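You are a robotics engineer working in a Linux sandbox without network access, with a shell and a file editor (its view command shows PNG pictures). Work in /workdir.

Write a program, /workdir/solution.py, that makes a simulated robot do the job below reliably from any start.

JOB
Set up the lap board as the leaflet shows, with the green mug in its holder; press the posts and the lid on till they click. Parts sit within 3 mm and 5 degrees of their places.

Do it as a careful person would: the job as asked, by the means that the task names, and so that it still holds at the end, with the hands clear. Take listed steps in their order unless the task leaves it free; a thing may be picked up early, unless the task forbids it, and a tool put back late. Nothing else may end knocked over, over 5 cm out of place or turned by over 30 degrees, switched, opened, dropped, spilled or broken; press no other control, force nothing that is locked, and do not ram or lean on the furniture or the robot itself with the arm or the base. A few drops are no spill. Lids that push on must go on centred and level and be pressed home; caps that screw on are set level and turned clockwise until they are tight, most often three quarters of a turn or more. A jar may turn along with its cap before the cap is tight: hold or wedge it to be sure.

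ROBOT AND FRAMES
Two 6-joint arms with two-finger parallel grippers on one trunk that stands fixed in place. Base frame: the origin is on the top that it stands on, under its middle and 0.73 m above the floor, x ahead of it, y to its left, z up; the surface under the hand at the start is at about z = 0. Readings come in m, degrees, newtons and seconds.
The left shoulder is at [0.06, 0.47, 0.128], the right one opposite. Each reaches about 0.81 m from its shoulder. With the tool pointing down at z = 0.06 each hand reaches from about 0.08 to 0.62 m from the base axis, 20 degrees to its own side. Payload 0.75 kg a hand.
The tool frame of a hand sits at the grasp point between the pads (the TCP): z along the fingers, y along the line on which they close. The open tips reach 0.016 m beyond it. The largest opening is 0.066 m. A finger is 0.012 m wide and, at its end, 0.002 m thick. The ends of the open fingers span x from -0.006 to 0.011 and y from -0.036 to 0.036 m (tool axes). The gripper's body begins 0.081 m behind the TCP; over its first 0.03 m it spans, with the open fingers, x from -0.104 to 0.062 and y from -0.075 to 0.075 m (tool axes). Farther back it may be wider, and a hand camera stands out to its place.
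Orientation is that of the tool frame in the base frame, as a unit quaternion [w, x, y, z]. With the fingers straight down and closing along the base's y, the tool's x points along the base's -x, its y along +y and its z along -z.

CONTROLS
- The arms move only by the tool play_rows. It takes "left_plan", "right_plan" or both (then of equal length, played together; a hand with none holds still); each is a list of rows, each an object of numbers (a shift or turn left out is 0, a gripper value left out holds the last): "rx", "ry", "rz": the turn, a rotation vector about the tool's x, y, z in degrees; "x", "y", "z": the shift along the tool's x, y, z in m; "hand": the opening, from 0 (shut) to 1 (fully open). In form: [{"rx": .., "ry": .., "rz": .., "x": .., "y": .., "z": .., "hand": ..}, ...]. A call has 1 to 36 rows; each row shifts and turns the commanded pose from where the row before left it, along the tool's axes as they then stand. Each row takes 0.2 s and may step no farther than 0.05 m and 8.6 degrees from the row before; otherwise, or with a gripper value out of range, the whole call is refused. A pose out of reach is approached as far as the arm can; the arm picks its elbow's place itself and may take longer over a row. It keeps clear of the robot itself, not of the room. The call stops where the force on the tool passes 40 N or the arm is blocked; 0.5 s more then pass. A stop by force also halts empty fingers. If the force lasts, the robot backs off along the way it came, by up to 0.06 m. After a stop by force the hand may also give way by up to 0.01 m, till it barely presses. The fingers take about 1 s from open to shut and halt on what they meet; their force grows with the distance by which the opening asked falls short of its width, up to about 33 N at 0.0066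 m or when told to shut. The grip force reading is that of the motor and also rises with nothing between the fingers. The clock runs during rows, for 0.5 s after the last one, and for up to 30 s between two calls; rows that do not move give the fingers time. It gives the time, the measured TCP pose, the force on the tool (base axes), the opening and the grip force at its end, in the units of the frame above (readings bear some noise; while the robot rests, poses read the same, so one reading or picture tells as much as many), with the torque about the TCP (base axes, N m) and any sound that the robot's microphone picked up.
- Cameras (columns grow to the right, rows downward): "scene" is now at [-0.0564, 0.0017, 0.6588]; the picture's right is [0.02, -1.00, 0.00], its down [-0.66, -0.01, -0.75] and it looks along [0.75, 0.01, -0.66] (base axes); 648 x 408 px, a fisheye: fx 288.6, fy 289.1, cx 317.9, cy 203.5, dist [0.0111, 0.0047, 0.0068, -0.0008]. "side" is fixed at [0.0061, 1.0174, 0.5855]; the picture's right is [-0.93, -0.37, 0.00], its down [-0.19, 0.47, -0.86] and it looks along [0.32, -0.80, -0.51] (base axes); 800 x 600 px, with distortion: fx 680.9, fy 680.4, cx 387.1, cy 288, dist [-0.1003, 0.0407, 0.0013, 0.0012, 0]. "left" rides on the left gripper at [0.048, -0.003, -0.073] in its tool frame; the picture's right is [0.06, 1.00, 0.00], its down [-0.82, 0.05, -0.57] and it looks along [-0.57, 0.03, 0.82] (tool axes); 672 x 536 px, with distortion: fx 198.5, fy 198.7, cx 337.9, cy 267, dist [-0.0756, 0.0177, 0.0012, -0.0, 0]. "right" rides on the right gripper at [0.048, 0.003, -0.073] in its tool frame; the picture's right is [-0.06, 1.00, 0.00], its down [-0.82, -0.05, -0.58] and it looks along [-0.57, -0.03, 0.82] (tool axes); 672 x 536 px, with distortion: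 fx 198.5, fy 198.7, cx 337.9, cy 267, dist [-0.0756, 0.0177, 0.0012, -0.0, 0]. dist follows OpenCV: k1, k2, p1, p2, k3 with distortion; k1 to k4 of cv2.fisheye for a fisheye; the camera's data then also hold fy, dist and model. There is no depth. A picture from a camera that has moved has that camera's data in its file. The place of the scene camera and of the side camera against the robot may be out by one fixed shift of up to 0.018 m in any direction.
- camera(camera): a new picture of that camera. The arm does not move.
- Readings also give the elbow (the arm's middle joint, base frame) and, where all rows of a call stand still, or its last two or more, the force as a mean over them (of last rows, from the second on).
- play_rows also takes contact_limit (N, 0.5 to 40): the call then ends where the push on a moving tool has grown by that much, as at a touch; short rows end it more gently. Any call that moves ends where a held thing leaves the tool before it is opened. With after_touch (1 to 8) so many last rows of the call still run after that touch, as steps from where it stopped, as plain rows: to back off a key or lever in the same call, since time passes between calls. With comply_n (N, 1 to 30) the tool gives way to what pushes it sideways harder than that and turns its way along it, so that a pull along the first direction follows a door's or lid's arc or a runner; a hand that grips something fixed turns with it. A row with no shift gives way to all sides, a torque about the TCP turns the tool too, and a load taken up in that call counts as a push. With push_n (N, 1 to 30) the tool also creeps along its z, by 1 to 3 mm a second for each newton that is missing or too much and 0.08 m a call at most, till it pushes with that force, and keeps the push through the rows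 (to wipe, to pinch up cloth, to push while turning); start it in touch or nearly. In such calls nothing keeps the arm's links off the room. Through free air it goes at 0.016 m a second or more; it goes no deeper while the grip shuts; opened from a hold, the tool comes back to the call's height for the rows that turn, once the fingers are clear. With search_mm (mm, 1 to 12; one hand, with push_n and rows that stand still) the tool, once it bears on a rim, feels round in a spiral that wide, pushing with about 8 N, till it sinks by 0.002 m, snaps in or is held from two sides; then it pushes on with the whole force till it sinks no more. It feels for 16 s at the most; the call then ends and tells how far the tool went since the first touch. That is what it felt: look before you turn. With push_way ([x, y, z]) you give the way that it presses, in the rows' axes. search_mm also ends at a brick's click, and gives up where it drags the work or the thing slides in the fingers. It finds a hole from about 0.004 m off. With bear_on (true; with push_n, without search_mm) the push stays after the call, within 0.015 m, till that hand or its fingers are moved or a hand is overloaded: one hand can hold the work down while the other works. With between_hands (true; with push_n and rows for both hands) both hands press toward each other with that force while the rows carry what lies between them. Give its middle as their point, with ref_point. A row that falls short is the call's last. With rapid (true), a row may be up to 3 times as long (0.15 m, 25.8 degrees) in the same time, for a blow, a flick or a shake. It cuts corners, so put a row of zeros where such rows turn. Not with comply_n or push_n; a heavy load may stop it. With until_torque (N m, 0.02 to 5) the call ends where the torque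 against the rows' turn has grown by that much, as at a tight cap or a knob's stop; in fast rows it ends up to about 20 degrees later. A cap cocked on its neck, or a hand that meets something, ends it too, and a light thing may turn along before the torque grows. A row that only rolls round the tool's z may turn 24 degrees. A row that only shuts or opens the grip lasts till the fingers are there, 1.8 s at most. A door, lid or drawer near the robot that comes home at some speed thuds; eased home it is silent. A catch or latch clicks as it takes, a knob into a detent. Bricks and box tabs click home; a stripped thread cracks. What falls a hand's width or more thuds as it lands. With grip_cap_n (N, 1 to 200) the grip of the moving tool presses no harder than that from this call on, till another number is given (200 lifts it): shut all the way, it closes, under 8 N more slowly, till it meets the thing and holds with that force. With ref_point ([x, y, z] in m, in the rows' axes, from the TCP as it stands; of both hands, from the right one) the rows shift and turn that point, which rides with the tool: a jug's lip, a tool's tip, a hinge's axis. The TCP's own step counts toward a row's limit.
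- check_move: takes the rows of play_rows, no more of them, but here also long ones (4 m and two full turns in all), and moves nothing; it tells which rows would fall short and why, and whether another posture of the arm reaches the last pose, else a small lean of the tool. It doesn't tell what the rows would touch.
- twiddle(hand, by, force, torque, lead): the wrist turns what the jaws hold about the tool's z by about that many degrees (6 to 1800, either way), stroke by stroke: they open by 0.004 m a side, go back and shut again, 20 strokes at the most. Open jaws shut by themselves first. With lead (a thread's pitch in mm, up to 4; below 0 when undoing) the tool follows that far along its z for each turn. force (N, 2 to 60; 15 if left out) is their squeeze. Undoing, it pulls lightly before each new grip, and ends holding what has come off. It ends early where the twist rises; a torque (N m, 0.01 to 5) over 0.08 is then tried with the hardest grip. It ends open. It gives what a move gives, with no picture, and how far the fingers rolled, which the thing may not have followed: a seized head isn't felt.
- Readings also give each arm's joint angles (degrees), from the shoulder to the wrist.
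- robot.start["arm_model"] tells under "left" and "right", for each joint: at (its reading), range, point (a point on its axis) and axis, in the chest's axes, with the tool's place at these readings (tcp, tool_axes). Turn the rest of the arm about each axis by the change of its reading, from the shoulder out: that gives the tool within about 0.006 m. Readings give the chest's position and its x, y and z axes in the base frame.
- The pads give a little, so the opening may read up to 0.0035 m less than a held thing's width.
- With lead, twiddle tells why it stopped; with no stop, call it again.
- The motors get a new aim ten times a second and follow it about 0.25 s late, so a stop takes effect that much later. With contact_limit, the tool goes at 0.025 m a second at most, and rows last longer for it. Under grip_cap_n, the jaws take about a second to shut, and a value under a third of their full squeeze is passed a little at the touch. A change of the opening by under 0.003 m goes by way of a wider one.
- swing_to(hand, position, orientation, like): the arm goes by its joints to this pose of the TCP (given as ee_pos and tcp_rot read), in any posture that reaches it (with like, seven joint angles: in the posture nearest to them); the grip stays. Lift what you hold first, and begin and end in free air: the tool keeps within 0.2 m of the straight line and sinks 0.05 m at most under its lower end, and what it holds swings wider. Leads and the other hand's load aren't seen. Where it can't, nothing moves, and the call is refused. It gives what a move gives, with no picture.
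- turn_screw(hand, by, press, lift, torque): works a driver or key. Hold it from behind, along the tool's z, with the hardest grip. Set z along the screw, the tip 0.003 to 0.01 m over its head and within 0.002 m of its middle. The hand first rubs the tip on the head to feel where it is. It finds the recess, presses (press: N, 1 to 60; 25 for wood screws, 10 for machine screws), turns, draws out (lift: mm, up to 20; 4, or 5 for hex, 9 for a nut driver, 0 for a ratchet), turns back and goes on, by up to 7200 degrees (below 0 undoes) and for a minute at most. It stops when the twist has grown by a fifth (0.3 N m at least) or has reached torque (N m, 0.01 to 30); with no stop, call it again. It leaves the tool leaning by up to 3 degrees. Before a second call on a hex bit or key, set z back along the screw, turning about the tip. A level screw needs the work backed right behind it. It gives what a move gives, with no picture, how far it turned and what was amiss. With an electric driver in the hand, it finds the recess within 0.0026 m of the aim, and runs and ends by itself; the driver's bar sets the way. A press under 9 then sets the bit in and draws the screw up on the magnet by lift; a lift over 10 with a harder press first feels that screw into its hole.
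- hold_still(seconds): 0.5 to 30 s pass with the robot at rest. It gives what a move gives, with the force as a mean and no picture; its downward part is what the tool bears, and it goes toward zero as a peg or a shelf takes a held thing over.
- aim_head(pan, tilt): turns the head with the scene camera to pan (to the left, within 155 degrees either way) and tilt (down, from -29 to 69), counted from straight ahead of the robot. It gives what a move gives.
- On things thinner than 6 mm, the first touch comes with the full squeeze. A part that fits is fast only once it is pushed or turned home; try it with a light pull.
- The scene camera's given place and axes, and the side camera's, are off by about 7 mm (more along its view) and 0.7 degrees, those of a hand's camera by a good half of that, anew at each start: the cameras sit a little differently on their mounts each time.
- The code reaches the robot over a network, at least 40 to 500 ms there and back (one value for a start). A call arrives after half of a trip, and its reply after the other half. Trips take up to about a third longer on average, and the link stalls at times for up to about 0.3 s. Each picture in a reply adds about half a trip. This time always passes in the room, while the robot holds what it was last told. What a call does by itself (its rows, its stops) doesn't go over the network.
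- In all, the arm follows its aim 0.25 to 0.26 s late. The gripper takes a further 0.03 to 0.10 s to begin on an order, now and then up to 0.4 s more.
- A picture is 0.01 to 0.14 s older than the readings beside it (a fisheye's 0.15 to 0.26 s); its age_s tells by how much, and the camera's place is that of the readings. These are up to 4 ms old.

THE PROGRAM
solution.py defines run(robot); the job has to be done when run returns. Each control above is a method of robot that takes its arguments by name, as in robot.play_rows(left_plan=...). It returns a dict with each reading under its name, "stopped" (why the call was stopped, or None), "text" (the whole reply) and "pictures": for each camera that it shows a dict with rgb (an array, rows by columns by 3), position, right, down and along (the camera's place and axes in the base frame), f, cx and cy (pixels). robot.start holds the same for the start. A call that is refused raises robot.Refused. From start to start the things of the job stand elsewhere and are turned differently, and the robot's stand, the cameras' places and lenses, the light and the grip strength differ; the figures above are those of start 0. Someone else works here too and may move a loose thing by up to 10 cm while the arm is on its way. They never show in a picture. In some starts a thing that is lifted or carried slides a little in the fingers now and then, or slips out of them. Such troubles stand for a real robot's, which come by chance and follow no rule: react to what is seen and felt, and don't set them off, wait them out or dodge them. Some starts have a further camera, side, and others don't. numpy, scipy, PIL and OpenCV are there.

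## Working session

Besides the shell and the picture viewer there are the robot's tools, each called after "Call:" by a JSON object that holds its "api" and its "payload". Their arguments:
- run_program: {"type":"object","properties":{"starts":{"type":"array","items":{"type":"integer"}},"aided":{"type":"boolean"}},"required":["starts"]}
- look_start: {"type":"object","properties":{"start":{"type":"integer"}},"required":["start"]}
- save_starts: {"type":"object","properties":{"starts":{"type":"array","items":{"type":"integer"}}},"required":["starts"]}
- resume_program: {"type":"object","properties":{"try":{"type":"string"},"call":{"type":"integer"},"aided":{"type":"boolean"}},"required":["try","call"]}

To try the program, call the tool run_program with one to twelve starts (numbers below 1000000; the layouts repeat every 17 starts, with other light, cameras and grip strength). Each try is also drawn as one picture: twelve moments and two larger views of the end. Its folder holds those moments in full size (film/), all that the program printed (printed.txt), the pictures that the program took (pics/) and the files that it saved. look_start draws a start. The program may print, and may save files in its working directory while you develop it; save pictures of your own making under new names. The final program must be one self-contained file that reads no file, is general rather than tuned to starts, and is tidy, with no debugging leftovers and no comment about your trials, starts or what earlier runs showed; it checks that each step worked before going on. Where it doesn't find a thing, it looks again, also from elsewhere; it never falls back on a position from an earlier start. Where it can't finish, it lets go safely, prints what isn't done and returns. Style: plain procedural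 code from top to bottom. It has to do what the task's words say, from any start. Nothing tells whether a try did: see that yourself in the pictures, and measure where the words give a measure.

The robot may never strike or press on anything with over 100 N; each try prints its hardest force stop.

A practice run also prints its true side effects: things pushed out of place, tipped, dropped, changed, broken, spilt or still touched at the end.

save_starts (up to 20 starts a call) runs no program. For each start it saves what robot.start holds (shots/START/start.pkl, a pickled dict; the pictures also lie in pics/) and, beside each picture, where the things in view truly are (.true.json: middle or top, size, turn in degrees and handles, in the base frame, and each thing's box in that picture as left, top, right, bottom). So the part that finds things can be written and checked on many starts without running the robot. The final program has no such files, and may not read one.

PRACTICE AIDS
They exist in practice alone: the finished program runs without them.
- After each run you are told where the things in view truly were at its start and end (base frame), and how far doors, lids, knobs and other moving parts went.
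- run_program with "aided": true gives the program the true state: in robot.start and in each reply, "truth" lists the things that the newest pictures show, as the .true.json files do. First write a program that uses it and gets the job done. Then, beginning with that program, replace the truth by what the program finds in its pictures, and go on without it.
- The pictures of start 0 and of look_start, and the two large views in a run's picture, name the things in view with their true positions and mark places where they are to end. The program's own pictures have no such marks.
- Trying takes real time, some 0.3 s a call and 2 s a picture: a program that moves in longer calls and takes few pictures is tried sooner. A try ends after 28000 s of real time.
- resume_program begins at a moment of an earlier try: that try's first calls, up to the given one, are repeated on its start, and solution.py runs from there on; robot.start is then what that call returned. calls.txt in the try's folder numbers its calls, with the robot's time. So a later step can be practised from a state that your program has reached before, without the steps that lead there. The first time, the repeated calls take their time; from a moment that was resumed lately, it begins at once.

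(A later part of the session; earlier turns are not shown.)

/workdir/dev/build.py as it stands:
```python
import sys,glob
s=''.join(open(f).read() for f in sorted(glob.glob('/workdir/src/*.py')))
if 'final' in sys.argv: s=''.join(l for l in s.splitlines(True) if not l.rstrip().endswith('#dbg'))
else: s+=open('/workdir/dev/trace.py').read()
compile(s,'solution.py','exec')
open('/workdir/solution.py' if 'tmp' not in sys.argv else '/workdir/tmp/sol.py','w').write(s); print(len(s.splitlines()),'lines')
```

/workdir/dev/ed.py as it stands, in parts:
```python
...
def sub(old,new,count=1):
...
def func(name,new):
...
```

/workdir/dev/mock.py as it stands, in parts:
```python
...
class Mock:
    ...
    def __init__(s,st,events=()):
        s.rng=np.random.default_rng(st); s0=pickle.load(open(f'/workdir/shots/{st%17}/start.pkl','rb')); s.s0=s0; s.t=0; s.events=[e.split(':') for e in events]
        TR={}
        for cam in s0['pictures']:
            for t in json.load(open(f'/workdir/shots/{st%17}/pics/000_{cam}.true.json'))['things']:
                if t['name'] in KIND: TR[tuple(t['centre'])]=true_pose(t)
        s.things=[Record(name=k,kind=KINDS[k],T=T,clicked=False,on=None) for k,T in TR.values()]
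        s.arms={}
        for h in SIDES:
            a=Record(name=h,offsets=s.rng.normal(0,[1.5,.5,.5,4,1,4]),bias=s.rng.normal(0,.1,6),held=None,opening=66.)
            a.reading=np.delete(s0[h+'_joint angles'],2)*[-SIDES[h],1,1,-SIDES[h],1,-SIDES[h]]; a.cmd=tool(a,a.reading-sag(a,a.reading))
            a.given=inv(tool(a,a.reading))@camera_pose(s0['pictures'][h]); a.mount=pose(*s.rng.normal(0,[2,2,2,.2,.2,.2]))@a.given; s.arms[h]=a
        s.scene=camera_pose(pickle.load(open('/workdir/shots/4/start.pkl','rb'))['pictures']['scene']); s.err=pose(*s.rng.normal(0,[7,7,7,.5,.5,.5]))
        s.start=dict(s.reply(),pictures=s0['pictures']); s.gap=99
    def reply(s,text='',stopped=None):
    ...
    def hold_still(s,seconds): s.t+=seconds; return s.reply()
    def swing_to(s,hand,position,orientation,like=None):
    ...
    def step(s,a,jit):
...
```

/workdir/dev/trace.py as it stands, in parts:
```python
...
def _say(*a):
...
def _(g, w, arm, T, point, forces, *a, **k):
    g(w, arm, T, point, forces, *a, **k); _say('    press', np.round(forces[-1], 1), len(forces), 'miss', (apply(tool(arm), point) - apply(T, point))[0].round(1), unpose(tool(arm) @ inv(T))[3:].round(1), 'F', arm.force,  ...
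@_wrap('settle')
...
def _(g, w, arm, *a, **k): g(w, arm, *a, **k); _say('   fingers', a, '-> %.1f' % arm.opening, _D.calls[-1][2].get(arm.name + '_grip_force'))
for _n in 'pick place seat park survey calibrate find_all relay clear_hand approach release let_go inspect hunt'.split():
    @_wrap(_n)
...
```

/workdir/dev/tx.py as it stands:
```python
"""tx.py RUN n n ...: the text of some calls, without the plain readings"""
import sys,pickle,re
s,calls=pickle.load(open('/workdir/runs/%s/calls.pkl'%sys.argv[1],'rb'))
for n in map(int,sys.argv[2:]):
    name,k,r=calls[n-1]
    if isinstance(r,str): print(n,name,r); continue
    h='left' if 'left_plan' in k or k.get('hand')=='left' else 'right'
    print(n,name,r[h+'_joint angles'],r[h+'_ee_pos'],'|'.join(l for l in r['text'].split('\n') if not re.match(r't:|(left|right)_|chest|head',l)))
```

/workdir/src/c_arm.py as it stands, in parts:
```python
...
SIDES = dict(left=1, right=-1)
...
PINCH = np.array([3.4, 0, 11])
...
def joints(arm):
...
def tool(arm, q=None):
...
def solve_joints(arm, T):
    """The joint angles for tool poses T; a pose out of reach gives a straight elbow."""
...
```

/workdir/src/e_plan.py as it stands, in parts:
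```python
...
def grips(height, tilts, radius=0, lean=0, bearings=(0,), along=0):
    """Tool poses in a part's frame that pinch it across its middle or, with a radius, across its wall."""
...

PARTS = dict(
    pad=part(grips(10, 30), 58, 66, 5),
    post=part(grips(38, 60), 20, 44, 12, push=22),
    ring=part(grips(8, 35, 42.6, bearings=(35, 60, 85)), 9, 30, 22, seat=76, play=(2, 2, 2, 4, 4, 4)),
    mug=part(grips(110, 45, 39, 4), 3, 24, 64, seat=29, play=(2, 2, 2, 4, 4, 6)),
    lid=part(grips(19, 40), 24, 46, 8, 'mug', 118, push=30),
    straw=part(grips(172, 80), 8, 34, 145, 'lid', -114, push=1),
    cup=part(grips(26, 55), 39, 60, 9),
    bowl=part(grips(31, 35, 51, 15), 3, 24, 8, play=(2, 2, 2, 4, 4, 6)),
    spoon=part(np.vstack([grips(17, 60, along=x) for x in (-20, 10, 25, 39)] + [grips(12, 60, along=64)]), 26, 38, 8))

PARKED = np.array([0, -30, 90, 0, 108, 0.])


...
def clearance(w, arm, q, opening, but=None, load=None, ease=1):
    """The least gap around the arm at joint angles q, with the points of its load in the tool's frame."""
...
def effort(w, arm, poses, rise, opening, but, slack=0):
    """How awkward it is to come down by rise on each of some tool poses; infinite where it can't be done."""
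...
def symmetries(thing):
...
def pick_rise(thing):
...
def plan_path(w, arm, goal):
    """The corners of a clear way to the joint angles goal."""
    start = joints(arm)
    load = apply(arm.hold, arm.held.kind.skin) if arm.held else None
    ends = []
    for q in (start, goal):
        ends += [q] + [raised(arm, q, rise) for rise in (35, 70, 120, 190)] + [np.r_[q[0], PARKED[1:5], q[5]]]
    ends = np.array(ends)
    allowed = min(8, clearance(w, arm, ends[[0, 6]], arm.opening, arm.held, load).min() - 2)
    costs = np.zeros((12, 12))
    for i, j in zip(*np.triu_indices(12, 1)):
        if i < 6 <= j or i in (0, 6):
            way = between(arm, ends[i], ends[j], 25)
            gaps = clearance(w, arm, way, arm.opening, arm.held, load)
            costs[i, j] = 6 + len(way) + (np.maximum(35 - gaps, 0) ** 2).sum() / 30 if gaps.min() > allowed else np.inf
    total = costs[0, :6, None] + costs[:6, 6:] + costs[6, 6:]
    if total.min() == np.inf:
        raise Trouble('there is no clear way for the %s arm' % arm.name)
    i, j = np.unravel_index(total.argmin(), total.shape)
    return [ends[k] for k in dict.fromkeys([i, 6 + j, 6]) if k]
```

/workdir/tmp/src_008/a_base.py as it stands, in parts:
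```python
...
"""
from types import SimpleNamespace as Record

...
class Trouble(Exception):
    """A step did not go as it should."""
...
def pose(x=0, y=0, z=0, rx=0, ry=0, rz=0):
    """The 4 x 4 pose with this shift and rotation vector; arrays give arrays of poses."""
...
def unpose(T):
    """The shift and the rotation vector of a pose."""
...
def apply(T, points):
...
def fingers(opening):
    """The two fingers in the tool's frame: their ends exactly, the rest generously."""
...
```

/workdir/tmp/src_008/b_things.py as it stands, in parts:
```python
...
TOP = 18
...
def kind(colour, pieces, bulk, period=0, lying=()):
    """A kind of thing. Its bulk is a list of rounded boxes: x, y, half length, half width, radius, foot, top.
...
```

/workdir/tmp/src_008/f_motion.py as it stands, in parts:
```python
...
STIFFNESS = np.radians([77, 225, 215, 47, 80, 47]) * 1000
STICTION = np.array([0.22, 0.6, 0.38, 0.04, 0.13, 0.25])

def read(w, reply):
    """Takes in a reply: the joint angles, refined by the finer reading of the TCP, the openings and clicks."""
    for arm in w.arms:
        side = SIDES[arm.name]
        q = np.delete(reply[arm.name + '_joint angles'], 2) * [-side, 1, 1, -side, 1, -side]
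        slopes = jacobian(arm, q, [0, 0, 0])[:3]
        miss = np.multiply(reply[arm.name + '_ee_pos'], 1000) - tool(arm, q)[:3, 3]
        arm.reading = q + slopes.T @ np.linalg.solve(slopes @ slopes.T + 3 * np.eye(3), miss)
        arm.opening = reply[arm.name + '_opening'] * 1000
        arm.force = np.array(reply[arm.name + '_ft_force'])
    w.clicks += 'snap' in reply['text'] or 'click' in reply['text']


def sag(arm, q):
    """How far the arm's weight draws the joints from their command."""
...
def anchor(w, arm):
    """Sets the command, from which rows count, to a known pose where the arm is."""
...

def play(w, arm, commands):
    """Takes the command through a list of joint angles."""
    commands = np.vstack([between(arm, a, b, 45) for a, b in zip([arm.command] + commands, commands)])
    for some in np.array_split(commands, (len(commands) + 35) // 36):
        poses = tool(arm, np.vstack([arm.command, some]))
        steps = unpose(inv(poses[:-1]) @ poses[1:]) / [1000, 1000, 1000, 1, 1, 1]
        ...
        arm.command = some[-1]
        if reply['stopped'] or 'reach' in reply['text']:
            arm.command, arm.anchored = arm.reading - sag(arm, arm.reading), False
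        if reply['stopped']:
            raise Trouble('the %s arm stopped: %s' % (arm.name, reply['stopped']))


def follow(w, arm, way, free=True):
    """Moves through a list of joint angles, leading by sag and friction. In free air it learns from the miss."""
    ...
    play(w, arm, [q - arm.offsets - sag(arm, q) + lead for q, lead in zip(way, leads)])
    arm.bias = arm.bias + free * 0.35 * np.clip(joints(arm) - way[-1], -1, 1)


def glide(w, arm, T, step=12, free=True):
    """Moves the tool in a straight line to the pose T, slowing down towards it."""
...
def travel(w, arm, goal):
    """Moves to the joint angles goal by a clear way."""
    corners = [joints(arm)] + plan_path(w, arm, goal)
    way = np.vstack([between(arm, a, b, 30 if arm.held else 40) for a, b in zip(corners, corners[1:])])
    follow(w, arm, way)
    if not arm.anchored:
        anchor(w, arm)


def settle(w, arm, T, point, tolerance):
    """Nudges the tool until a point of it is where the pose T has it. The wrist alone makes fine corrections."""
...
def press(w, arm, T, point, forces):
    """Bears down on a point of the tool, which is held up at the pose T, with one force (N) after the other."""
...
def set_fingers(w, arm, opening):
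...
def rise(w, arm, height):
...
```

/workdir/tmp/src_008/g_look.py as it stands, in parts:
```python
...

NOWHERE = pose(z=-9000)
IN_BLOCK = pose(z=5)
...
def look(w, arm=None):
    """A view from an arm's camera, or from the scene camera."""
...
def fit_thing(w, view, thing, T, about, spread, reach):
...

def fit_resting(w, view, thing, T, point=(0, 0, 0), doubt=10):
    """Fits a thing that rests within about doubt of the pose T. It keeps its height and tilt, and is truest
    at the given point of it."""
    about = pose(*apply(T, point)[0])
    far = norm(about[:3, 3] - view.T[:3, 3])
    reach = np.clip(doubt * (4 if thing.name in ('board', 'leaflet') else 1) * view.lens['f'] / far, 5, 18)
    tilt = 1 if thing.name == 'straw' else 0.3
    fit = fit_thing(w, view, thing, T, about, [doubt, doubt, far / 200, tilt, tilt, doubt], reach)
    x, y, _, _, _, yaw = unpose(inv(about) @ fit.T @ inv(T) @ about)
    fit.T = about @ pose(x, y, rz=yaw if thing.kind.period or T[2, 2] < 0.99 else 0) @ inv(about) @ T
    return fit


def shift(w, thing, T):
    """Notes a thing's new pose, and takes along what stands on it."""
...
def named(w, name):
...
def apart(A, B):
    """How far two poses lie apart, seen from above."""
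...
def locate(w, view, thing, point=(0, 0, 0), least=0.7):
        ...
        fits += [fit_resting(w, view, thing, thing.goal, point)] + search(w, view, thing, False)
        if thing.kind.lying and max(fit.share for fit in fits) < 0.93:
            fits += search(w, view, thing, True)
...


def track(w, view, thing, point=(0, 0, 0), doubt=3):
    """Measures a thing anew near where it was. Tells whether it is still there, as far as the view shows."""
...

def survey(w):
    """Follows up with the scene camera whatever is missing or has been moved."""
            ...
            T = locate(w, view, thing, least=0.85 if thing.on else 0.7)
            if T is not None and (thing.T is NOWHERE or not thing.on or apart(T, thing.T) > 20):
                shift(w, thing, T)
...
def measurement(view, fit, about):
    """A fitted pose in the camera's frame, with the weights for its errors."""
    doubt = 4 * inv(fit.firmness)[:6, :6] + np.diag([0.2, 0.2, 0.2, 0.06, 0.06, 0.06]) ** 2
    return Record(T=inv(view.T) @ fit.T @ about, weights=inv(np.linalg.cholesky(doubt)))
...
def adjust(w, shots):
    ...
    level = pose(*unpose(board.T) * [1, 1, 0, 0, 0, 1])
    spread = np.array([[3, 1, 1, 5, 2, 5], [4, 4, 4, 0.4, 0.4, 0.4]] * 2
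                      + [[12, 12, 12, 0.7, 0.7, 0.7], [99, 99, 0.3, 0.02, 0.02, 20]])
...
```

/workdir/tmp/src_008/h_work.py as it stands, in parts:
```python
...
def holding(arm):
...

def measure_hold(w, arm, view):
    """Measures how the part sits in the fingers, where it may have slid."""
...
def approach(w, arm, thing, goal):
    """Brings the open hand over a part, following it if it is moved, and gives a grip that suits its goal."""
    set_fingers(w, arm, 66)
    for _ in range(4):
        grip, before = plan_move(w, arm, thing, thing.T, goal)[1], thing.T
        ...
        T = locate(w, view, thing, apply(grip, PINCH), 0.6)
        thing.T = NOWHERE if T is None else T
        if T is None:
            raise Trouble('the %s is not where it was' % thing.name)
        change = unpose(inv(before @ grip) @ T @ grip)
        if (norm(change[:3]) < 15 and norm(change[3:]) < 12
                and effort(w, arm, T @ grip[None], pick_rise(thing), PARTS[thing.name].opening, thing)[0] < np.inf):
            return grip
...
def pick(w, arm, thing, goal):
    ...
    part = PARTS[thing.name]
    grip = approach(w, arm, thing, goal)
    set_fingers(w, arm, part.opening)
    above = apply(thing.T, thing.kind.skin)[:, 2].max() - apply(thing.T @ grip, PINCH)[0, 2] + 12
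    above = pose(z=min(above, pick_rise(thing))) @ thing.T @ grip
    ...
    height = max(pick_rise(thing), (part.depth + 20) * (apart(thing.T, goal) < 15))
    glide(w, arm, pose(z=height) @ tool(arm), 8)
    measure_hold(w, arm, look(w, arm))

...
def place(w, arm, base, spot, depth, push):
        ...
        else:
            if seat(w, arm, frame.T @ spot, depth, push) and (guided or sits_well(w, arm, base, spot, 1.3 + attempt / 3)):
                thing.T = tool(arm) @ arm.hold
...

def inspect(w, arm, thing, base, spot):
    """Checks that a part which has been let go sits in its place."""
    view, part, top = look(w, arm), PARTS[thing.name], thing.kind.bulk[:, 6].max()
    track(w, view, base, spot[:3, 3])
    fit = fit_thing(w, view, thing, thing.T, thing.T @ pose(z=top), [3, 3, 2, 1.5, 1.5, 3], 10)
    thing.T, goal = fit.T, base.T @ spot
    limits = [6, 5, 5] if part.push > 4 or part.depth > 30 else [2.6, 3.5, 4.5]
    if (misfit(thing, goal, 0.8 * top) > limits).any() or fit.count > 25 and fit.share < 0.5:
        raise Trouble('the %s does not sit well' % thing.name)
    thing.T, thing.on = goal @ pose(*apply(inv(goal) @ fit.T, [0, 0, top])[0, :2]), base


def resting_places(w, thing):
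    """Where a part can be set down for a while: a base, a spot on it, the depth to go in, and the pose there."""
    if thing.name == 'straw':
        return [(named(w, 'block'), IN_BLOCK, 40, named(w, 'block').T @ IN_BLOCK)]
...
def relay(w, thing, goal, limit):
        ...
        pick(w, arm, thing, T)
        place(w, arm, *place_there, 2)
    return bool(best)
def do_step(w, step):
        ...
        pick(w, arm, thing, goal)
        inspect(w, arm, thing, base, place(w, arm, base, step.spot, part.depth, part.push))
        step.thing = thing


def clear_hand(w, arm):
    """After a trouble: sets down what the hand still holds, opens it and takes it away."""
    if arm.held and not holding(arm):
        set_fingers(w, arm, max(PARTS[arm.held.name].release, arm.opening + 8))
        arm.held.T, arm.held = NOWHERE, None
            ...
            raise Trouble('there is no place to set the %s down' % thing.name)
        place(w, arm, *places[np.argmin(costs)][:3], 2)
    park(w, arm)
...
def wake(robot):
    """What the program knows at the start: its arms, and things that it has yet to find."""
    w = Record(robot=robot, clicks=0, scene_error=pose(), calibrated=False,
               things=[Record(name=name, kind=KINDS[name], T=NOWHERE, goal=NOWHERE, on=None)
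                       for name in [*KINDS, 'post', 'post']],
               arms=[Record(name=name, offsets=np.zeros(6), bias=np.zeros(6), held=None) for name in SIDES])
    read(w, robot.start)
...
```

```bash
cd /workdir && export OMP_NUM_THREADS=1 OPENBLAS_NUM_THREADS=1 && python - <<'E'
import sys; sys.path.insert(0,'dev')
from ed import *
import re
func('part','''
def part(grips, width, opening, depth, base='board', seat=TOP, click=0, play=0, wobble=(1, 6, 1)):
    """How a part is handled: its grips and their width, the opening to come with, how deep it goes in, what it
    is set on and how high, the hardest push (N) for its click, how far off the middle it may be let go where
    nothing centres it, and how far it may turn in the fingers."""
    release = max(width + 10, 21)
    return Record(**locals())
''')
s=open('src/e_plan.py').read()
a=s.index('PARTS = dict('); b=s.index('PARKED =')
s=s[:a]+'''PARTS = dict(
    pad=part(grips(10, 30), 58, 66, 5, play=2),
    post=part(grips(38, 60), 20, 44, 12, click=22),
    ring=part(grips(8, 35, 42.6, bearings=(35, 60, 85)), 9, 30, 22, seat=76, wobble=(4, 4, 4)),
    mug=part(grips(110, 45, 39, 4), 3, 24, 64, seat=29, play=1.7, wobble=(4, 4, 6)),
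    lid=part(grips(19, 40), 24, 46, 8, 'mug', 118, click=30),
    straw=part(grips(172, 80), 8, 34, 145, 'lid', -114),
    cup=part(grips(26, 55), 39, 60, 9, play=2),
    bowl=part(grips(31, 35, 51, 15), 3, 24, 8, play=1.3, wobble=(4, 4, 6)),
    spoon=part(np.vstack([grips(17, 60, along=x) for x in (-20, 10, 25, 39)] + [grips(12, 60, along=64)]),
               26, 38, 8, play=1.3))

'''+s[b:]
open('src/e_plan.py','w').write(s)
sub('''    allowed = min(8, clearance(w, arm, ends[[0, 6]], arm.opening, arm.held, load).min() - 2)
''','''    here, there = clearance(w, arm, ends[[0, 6]], arm.opening, arm.held, load)
    allowed = min(8, here - 2, max(there - 2, -3))
''')
# motion
sub('''        if reply['stopped'] or 'reach' in reply['text']:
            arm.command, arm.anchored = arm.reading - sag(arm, arm.reading), False
        if reply['stopped']:
            raise Trouble('the %s arm stopped: %s' % (arm.name, reply['stopped']))
''','''        if reply['stopped'] or 'out of reach' in reply['text']:
            lose_anchor(arm)
            raise Trouble(reply['stopped'] or 'the %s arm fell short' % arm.name)
''')
sub('''def play(w, arm, commands):''','''def lose_anchor(arm):
    """After a stop, the command is about where the arm is read to be."""
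    arm.command, arm.anchored = arm.reading, False


def play(w, arm, commands):''')
sub('''    arm.bias = arm.bias + free * 0.35 * np.clip(joints(arm) - way[-1], -1, 1)''','''    arm.bias = np.clip(arm.bias + free * 0.35 * np.clip(joints(arm) - way[-1], -1, 1), -1, 1)''')
sub('''STICTION = np.array([0.22, 0.6, 0.38, 0.04, 0.13, 0.25])''','''STICTION = np.array([0.24, 0.58, 0.44, 0.08, 0.13, 0.27])''')
sub('''    follow(w, arm, way)
    if not arm.anchored:
        anchor(w, arm)
''','''    follow(w, arm, way)
''')
sub('''    """Moves to the joint angles goal by a clear way."""
''','''    """Moves to the joint angles goal by a clear way."""
    if not arm.anchored and clearance(w, arm, joints(arm), arm.opening, arm.held) > 30:
        anchor(w, arm)
''')
sub('''        arm.command, arm.anchored = arm.reading - sag(arm, arm.reading), False
    rise(w, arm, 80)''','''        lose_anchor(arm)
    rise(w, arm, 80)''')
# looking
func('fit_resting','''
def fit_resting(w, view, thing, T, point=(0, 0, 0), doubt=10):
    """Fits a thing that rests within about doubt of the pose T, truest at the given point of it. It keeps its
    tilt and height, but the board takes the height that a hand sees, which makes up for that arm's error."""
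    about = pose(*apply(T, point)[0])
    far = norm(about[:3, 3] - view.T[:3, 3])
    reach = np.clip(doubt * (4 if thing.name in ('board', 'leaflet') else 1) * view.lens['f'] / far, 5, 18)
    tilt, floats = 1 if thing.name == 'straw' else 0.3, thing.name == 'board' and bool(view.fingers)
    fit = fit_thing(w, view, thing, T, about, [doubt, doubt, 2 if floats else far / 250, tilt, tilt, doubt], reach)
    x, y, z, _, _, yaw = unpose(inv(about) @ fit.T @ inv(T) @ about)
    z = np.clip(z, -4 - T[2, 3], 4 - T[2, 3]) if floats and fit.count else 0
    fit.T = about @ pose(x, y, z, rz=yaw if thing.kind.period or T[2, 2] < 0.99 else 0) @ inv(about) @ T
    return fit
''')
sub('''max(fit.share for fit in fits) < 0.93:''','''max(fit.share for fit in fits) < (0.7 if thing.goal is NOWHERE else 0.93):''')
sub('''def survey(w):''','''def track_base(w, view, base, point):
    """Measures the board, and what stands on it as a base, near a point of the base."""
    board = named(w, 'board')
    if base.on:
        track(w, view, board, apply(inv(board.T) @ base.T, point) * [1, 1, 0])
    if not track(w, view, base, point):
        raise Trouble('the %s is not where it was' % base.name)


def survey(w):''')
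sub('''            if T is not None and (thing.T is NOWHERE or not thing.on or apart(T, thing.T) > 20):''','''            if T is not None and apart(T, thing.T if thing.on else thing.missed) > 20:''')
sub('''NOWHERE = pose(z=-9000)''','''NOWHERE = pose(-9000, 0, -9000)''')
sub('''[[3, 1, 1, 5, 2, 5], [4, 4, 4, 0.4, 0.4, 0.4]]''','''[[1.5, 0.6, 0.8, 4, 2, 5], [4, 4, 4, 0.4, 0.4, 0.4]]''')
sub('''np.diag([0.2, 0.2, 0.2, 0.06, 0.06, 0.06])''','''np.diag([0.28, 0.28, 0.28, 0.14, 0.14, 0.14])''')
# work
func('measure_hold','''
def measure_hold(w, arm, view, doubt=0.05):
    """Measures how the part sits in the fingers. A picture tells little about its distance from the camera,
    so that is trusted to within doubt, unless the part is seen to have slid."""
    thing, T, pinch = arm.held, tool(arm) @ arm.hold, tool(arm) @ pose(*PINCH)
    sight, wobble = pinch @ pose(ry=-28), np.array(PARTS[thing.name].wobble)
    fit = fit_thing(w, view, thing, T, sight, [2, 2, doubt, *wobble], 13)
    if fit.share < 0.75 or abs(unpose(inv(sight) @ fit.T @ inv(T) @ sight)[0]) > 1.5:
        fit = fit_thing(w, view, thing, T, pinch, [3, 2, 3, *wobble], 13)
    if fit.share < 0.75:
        fits = [fit_thing(w, view, thing, pinch @ pose(z=4, ry=turn) @ inv(pinch) @ T, pinch, [6, 4, 6, *2 * wobble], 24)
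                for turn in (0, -12, 12, -28, 28)]
        fit = max([fit] + [other for other in fits if other.score > fit.score + 0.12], key=lambda fit: fit.score)
    if fit.share < 0.45 or not holding(arm):
        raise Trouble('the %s is not in the fingers as it should be' % thing.name)
    thing.T, arm.hold = fit.T, inv(tool(arm)) @ fit.T
''')
sub('''    set_fingers(w, arm, 66)
    for _ in range(4):''','''    opening = PARTS[thing.name].opening
    set_fingers(w, arm, opening)
    for _ in range(4):''')
sub('''        thing.T = NOWHERE if T is None else T
        if T is None:
            raise Trouble('the %s is not where it was' % thing.name)
''','''        if T is None:
            thing.T, thing.missed = NOWHERE, before
            raise Trouble('the %s is not where it was' % thing.name)
        thing.T = T
''')
sub('''pick_rise(thing), PARTS[thing.name].opening, thing)[0] < np.inf):''','''pick_rise(thing), opening, thing)[0] < np.inf):''')
sub('''    grip = approach(w, arm, thing, goal)
    set_fingers(w, arm, part.opening)
''','''    grip = approach(w, arm, thing, goal)
''')
sub('''    glide(w, arm, pose(z=height) @ tool(arm), 8)
    measure_hold(w, arm, look(w, arm))''','''    glide(w, arm, pose(z=height) @ tool(arm), 8)
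    measure_hold(w, arm, look(w, arm), 0.3)''')
func('seat','''
def push_home(w, arm, T, clicks):
    """Presses on the held part at the tool pose T: lightly or, if it has to click, harder until it does."""
    foot = arm.hold[:3, 3]
    press(w, arm, T, foot, [1, 3])
    forces = range(10, PARTS[arm.held.name].click + 1, 4)
    for force in forces:
        if w.clicks == clicks:
            press(w, arm, T, foot, [force - 2, force])
    if forces:
        press(w, arm, tool(arm), foot, [8, 5, 3])
    press(w, arm, tool(arm), foot, [0])


def is_fast(w, arm):
    """Tries the held part with a light pull."""
    T = tool(arm)
    glide(w, arm, pose(z=10) @ T, 5, False)
    fast = tool(arm)[2, 3] - T[2, 3] < 2.5
    if fast:
        glide(w, arm, T, 5, False)
    return fast


def seat(w, arm, goal, depth, click):
    """Lowers the held part by depth to the pose goal, feeling round where it is held up. Tells whether it is home."""
    T, clicks, turns = goal @ inv(arm.hold), w.clicks, np.radians(np.arange(0, 361, 45))
    for height in [*range(depth - 8, 8, -25), 0]:
        for radius in (0, 2, 4):
            if radius:
                circle = pose(radius * np.cos(turns), radius * np.sin(turns), height) @ T
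                follow(w, arm, solve_joints(arm, circle), False)
            glide(w, arm, pose(z=height) @ T, 7, False)
            if not height:
                push_home(w, arm, T, clicks if click else None)
            if w.clicks > clicks if click else (tool(arm) @ arm.hold)[2, 3] - goal[2, 3] < height + 4.5:
                break
        else:
            return click and is_fast(w, arm)
    return True
''')
func('misfit','')
func('place','''
def place(w, arm, base, spot, depth):
    """Carries the held part to a spot on a base (None: the table), sets it there and lets go.
    Gives the spot, turned as the part came to sit."""
    thing, part, frame = arm.held, PARTS[arm.held.name], base or Record(T=pose())
    spots = spot @ symmetries(thing)
    for attempt in range(5):
        poses = frame.T @ spots @ inv(arm.hold)
        costs = effort(w, arm, poses, depth + 20, part.release, thing, slack=3)
        costs += norm(unpose(inv(tool(arm)) @ poses)[:, 3:], axis=1) / 10 * bool(attempt)
        if costs.min() == np.inf:
            break
        spot, planned = spots[costs.argmin()], poses[costs.argmin()]
        travel(w, arm, solve_joints(arm, pose(z=depth + 20) @ planned))
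        for height, tolerance in ((7, 2), (4, 0.7)):
            view = look(w, arm)
            measure_hold(w, arm, view)
            if base:
                track_base(w, view, base, spot[:3, 3] + [0, 0, depth])
            T = frame.T @ spot @ inv(arm.hold)
            if norm(unpose(inv(planned) @ T)[3:]) > 4:
                break
            settle(w, arm, pose(z=depth + height) @ T, arm.hold[:3, 3], tolerance)
        else:
            if seat(w, arm, frame.T @ spot, depth, bool(base and part.click)):
                if base and part.play:
                    centre(w, arm, base, spot)
                release(w, arm)
                return spot
            glide(w, arm, pose(z=depth + 20) @ T, 8)
    raise Trouble('the %s does not go into its place' % thing.name)
''')
func('sits_well','')
func('release','''
def centre(w, arm, base, spot):
    """Evens out the play of the held part in its place, holding it just off the bottom."""
    height = (tool(arm) @ arm.hold)[2, 3] + 1.5
    for _ in range(3):
        view = look(w, arm)
        measure_hold(w, arm, view)
        track_base(w, view, base, spot[:3, 3])
        goal = base.T @ spot
        if apart(arm.held.T, goal) < PARTS[arm.held.name].play:
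            return
        settle(w, arm, pose(z=height - goal[2, 3]) @ goal @ inv(arm.hold), arm.hold[:3, 3], 0.8)


def release(w, arm):
    thing = arm.held
    thing.T = tool(arm) @ arm.hold
    set_fingers(w, arm, PARTS[thing.name].release)
    arm.held = None
    glide(w, arm, pose(z=pick_rise(thing) - 10) @ tool(arm), 8)
''')
func('inspect','''
def inspect(w, arm, thing, base, spot):
    """Checks that a part which has been let go sits in its place."""
    view, top = look(w, arm), pose(z=0.8 * thing.kind.bulk[:, 6].max())
    track_base(w, view, base, spot[:3, 3])
    goal = base.T @ spot
    fit = fit_thing(w, view, thing, goal, goal @ top, [3, 3, 0.4, 0.5, 0.5, 3], 10)
    x, y, z, rx, ry, rz = unpose(inv(goal @ top) @ fit.T @ top)
    misfit = np.array([np.hypot(x, y), abs(z), norm([rx, ry, rz * bool(thing.kind.period)])])
    _say('   misfit', thing.name, misfit.round(1))  #dbg
    limits = [2.6, 3.5, 4] if PARTS[thing.name].play else [5, 4, 4.5]
    if (misfit > limits).any() or fit.count > 25 and fit.share < 0.5:
        raise Trouble('the %s does not sit well' % thing.name)
    thing.T = goal @ pose(x, y)
''')
sub('''        place(w, arm, *place_there, 2)''','''        place(w, arm, *place_there)''')
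sub('''*places[np.argmin(costs)][:3], 2)''','''*places[np.argmin(costs)][:3])''')
sub('''        inspect(w, arm, thing, base, place(w, arm, base, step.spot, part.depth, part.push))
        step.thing = thing
''','''        spot = place(w, arm, base, step.spot, part.depth)
        if part.click:
            thing.T = base.T @ spot
        else:
            inspect(w, arm, thing, base, spot)
        step.thing, thing.on = thing, base
        for arm in w.arms:
            arm.failures = []
''')
sub('''    """After a trouble: sets down what the hand still holds, opens it and takes it away."""
''','''    """After a trouble: sets down what the hand still holds, opens it and takes it away."""
    read(w, w.robot.hold_still(seconds=1))
''')
sub('''    for arm in w.arms:
        for remedy in''','''    for arm in w.arms:
        arm.failures.append(joints(arm))
        for remedy in''')
sub('''T=NOWHERE, goal=NOWHERE, on=None)''','''T=NOWHERE, goal=NOWHERE, missed=NOWHERE, on=None)''')
sub('''bias=np.zeros(6), held=None) for name in SIDES])''','''bias=np.zeros(6), held=None, failures=[])
                     for name in SIDES])''')
E
grep -n "anchored" src/*.py; grep -n "misfit" dev/*.py; sed -i "s/for _n in 'pick place seat/for _n in 'centre is_fast pick place seat/" dev/trace.py; sed -n 1,200p dev/mock.py | grep -n "command\|cmd" | head -20
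```

```text
src/f_motion.py:33:    arm.command, arm.anchored = command, True
src/f_motion.py:38:    arm.command, arm.anchored = arm.reading, False
src/f_motion.py:74:    if not arm.anchored and clearance(w, arm, joints(arm), arm.opening, arm.held) > 30:
src/h_work.py:287:        arm.command, arm.anchored = arm.reading - sag(arm, arm.reading), False
dev/trace.py:73:@_wrap('misfit')
dev/trace.py:74:def _(g, thing, *a): r = g(thing, *a); _say('   misfit', thing.name, r.round(1)); return r
18:            a.reading=np.delete(s0[h+'_joint angles'],2)*[-SIDES[h],1,1,-SIDES[h],1,-SIDES[h]]; a.cmd=tool(a,a.reading-sag(a,a.reading))
31:        a=s.arms[hand]; a.cmd=pose(*np.multiply(position,1000),*Rotation.from_quat(np.roll(orientation,-1)).as_rotvec(degrees=True)); s.step(a,0); return s.reply()
40:        c=solve_joints(a,a.cmd); c=c+sag(a,c)+jit; a.reading=np.clip(a.reading,c-STICTION,c+STICTION); s.t+=.2; text=''
61:            E=a.cmd
74:            a.cmd=a.cmd@pose(*v); text+=s.step(a,jit)
```

```bash
cd /workdir && python dev/lg.py 008_start5 438 449 'search|plan|PARK|fit|TEXT|TROUB' A | cut -c1-170; python dev/lg.py 008_start2 153 158 'search|plan|PARK|fit|TEXT|TROUB' A | cut -c1-170;  python dev/lg.py 008_start12 310 316 'search|plan|PARK|fit|TEXT|TROUB' A | cut -c1-170; python dev/tx.py 008_start1 189 | cut -c1-400 | tail -3
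```

```text
438 CLEAR_HAND left
440 move l 39 at [265.8 470.8 362.8] miss [3.5 0.8 1.8] [-0.26 1 -1.09 0.49 0.46 0.21] F [0.9 0.1 -0.1] open 65.9
441 CLEAR_HAND right
441 SURVEY
443 RELAY straw
443 PICK left straw
443 APPROACH left straw
444 fingers (66,) -> 65.9 0.0
446 CLEAR_HAND left
448 move l 39 at [263.6 469.9 360.6] miss [1.4 -0.1 -0.4] [-0.13 -0.09 0.22 0.11 -0.54 0.01] F [0.7 -0.6 -0.5] open 65.9
449 CLEAR_HAND right
449 SURVEY
153 CLEAR_HAND left
154 fingers (30,) -> 29.9 0.0
155 move l 5 at [174.9 218.9 102.3] miss [-0.7 3.7 -0.9] [0.16 -0.39 0.69 0.01 -0.03 0.06] F [-0.1 1.4 -0.7] open 29.9
156 move l 11 at [251.7 476.8 340.2] miss [-10.5 6.8 -20.8] [6.62 -1.66 5.22 -4.45 -0.46 3.66] F [-0.1 -0.2 -2.8] open 29.9
157 CLEAR_HAND right
157 SURVEY
310 move l 38 at [373.2 -62.7 297.7] miss [29.8 3.8 140.3] [-0.11 -25.82 24.13 -8.23 -1.43 -0.17] F [-2.8 6.5 1.4] open 65.8
313 CLEAR_HAND left
315 move l 36 at [262.8 471.8 361.8] miss [0.6 1.8 0.8] [-0.43 0.24 -0.34 0.96 0.21 -0.36] F [2 -0.4 1.3] open 65.8
315 CLEAR_HAND right
315 SURVEY
189 play_rows [51.8, -32.0, 0.0, 145.5, 0.3, 76.1, 18.3] [0.1415, 0.3646, 0.0973] left hand out of reach, approached as far as the arm can: row 1 (row 1: the arm would meet the robot's body; short by 0.012 m and 1.0 degrees)|left joints allow a turn about the tool's z of: [60.0, 0.0]
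```

```bash
cd /workdir && export OMP_NUM_THREADS=1 OPENBLAS_NUM_THREADS=1 && python - <<'E'
import sys; sys.path.insert(0,'dev')
from ed import *
func('anchor','''
def guess_command(arm):
    """At the start and after a stop, the command from which rows count is only roughly known."""
    arm.command, arm.anchored = arm.reading - sag(arm, arm.reading), False


def anchor(w, arm):
    """Sets the command to a known pose where the arm is."""
    guess_command(arm)
    T = tool(arm, arm.command)
    with suppress(w.robot.Refused):
        read(w, w.robot.swing_to(hand=arm.name, position=(T[:3, 3] / 1000).tolist(),
                                 orientation=np.roll(Rotation.from_matrix(T[:3, :3]).as_quat(), 1).tolist()))
        arm.anchored = True
''')
func('lose_anchor','')
sub('            lose_anchor(arm)\n            raise','            guess_command(arm)\n            raise')
sub('        lose_anchor(arm)\n','        guess_command(arm)\n')
sub("""        arm.command, arm.anchored = arm.reading - sag(arm, arm.reading), False
    robot""","""        guess_command(arm)
    robot""")
sub('from types import','from contextlib import suppress\nfrom types import')
func('push_home','''
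def push_home(w, arm, T, click):
    """Presses on the held part at the tool pose T: lightly, then harder up to the force click until it clicks."""
    foot = arm.hold[:3, 3]
    press(w, arm, T, foot, [1, 3])
    for force in range(10, click + 1, 4):
        if not w.clicked:
            press(w, arm, T, foot, [force - 2, force])
    if click:
        press(w, arm, tool(arm), foot, [8, 5, 3])
    press(w, arm, tool(arm), foot, [0])
''')
sub("""    T, clicks, turns = goal @ inv(arm.hold), w.clicks, np.radians(np.arange(0, 361, 45))
""","""    T, turns = goal @ inv(arm.hold), np.radians(np.arange(0, 361, 45))
    w.clicked = False
""")
sub("push_home(w, arm, T, clicks if click else None)","push_home(w, arm, T, click)")
sub("if w.clicks > clicks if click else","if w.clicked if click else")
sub("bool(base and part.click)","part.click if base else 0")
sub("    w.clicks += 'snap' in reply['text'] or 'click' in reply['text']","    w.clicked |= 'snap' in reply['text'] or 'click' in reply['text']")
sub("clicks=0","clicked=False")
E
sed -i "s/'clicks', w.clicks/'clicked', w.clicked/" dev/trace.py; python dev/build.py; (timeout 500 python dev/mock.py 1 2>&1 | tail -15 | cut -c1-200 > tmp/o1.txt & timeout 500 python dev/mock.py 5 2>&1 | tail -15 | cut -c1-200 > tmp/o2.txt; wait); cat tmp/o1.txt tmp/o2.txt
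```

```text
1417 lines
1417 lines
The lap board is set up.
1 sim 564 s calls 489 pics 100 NOT PLACED: [] collisions 0
1417 lines
The lap board is set up.
5 sim 512 s calls 439 pics 95 NOT PLACED: [] collisions 0
```

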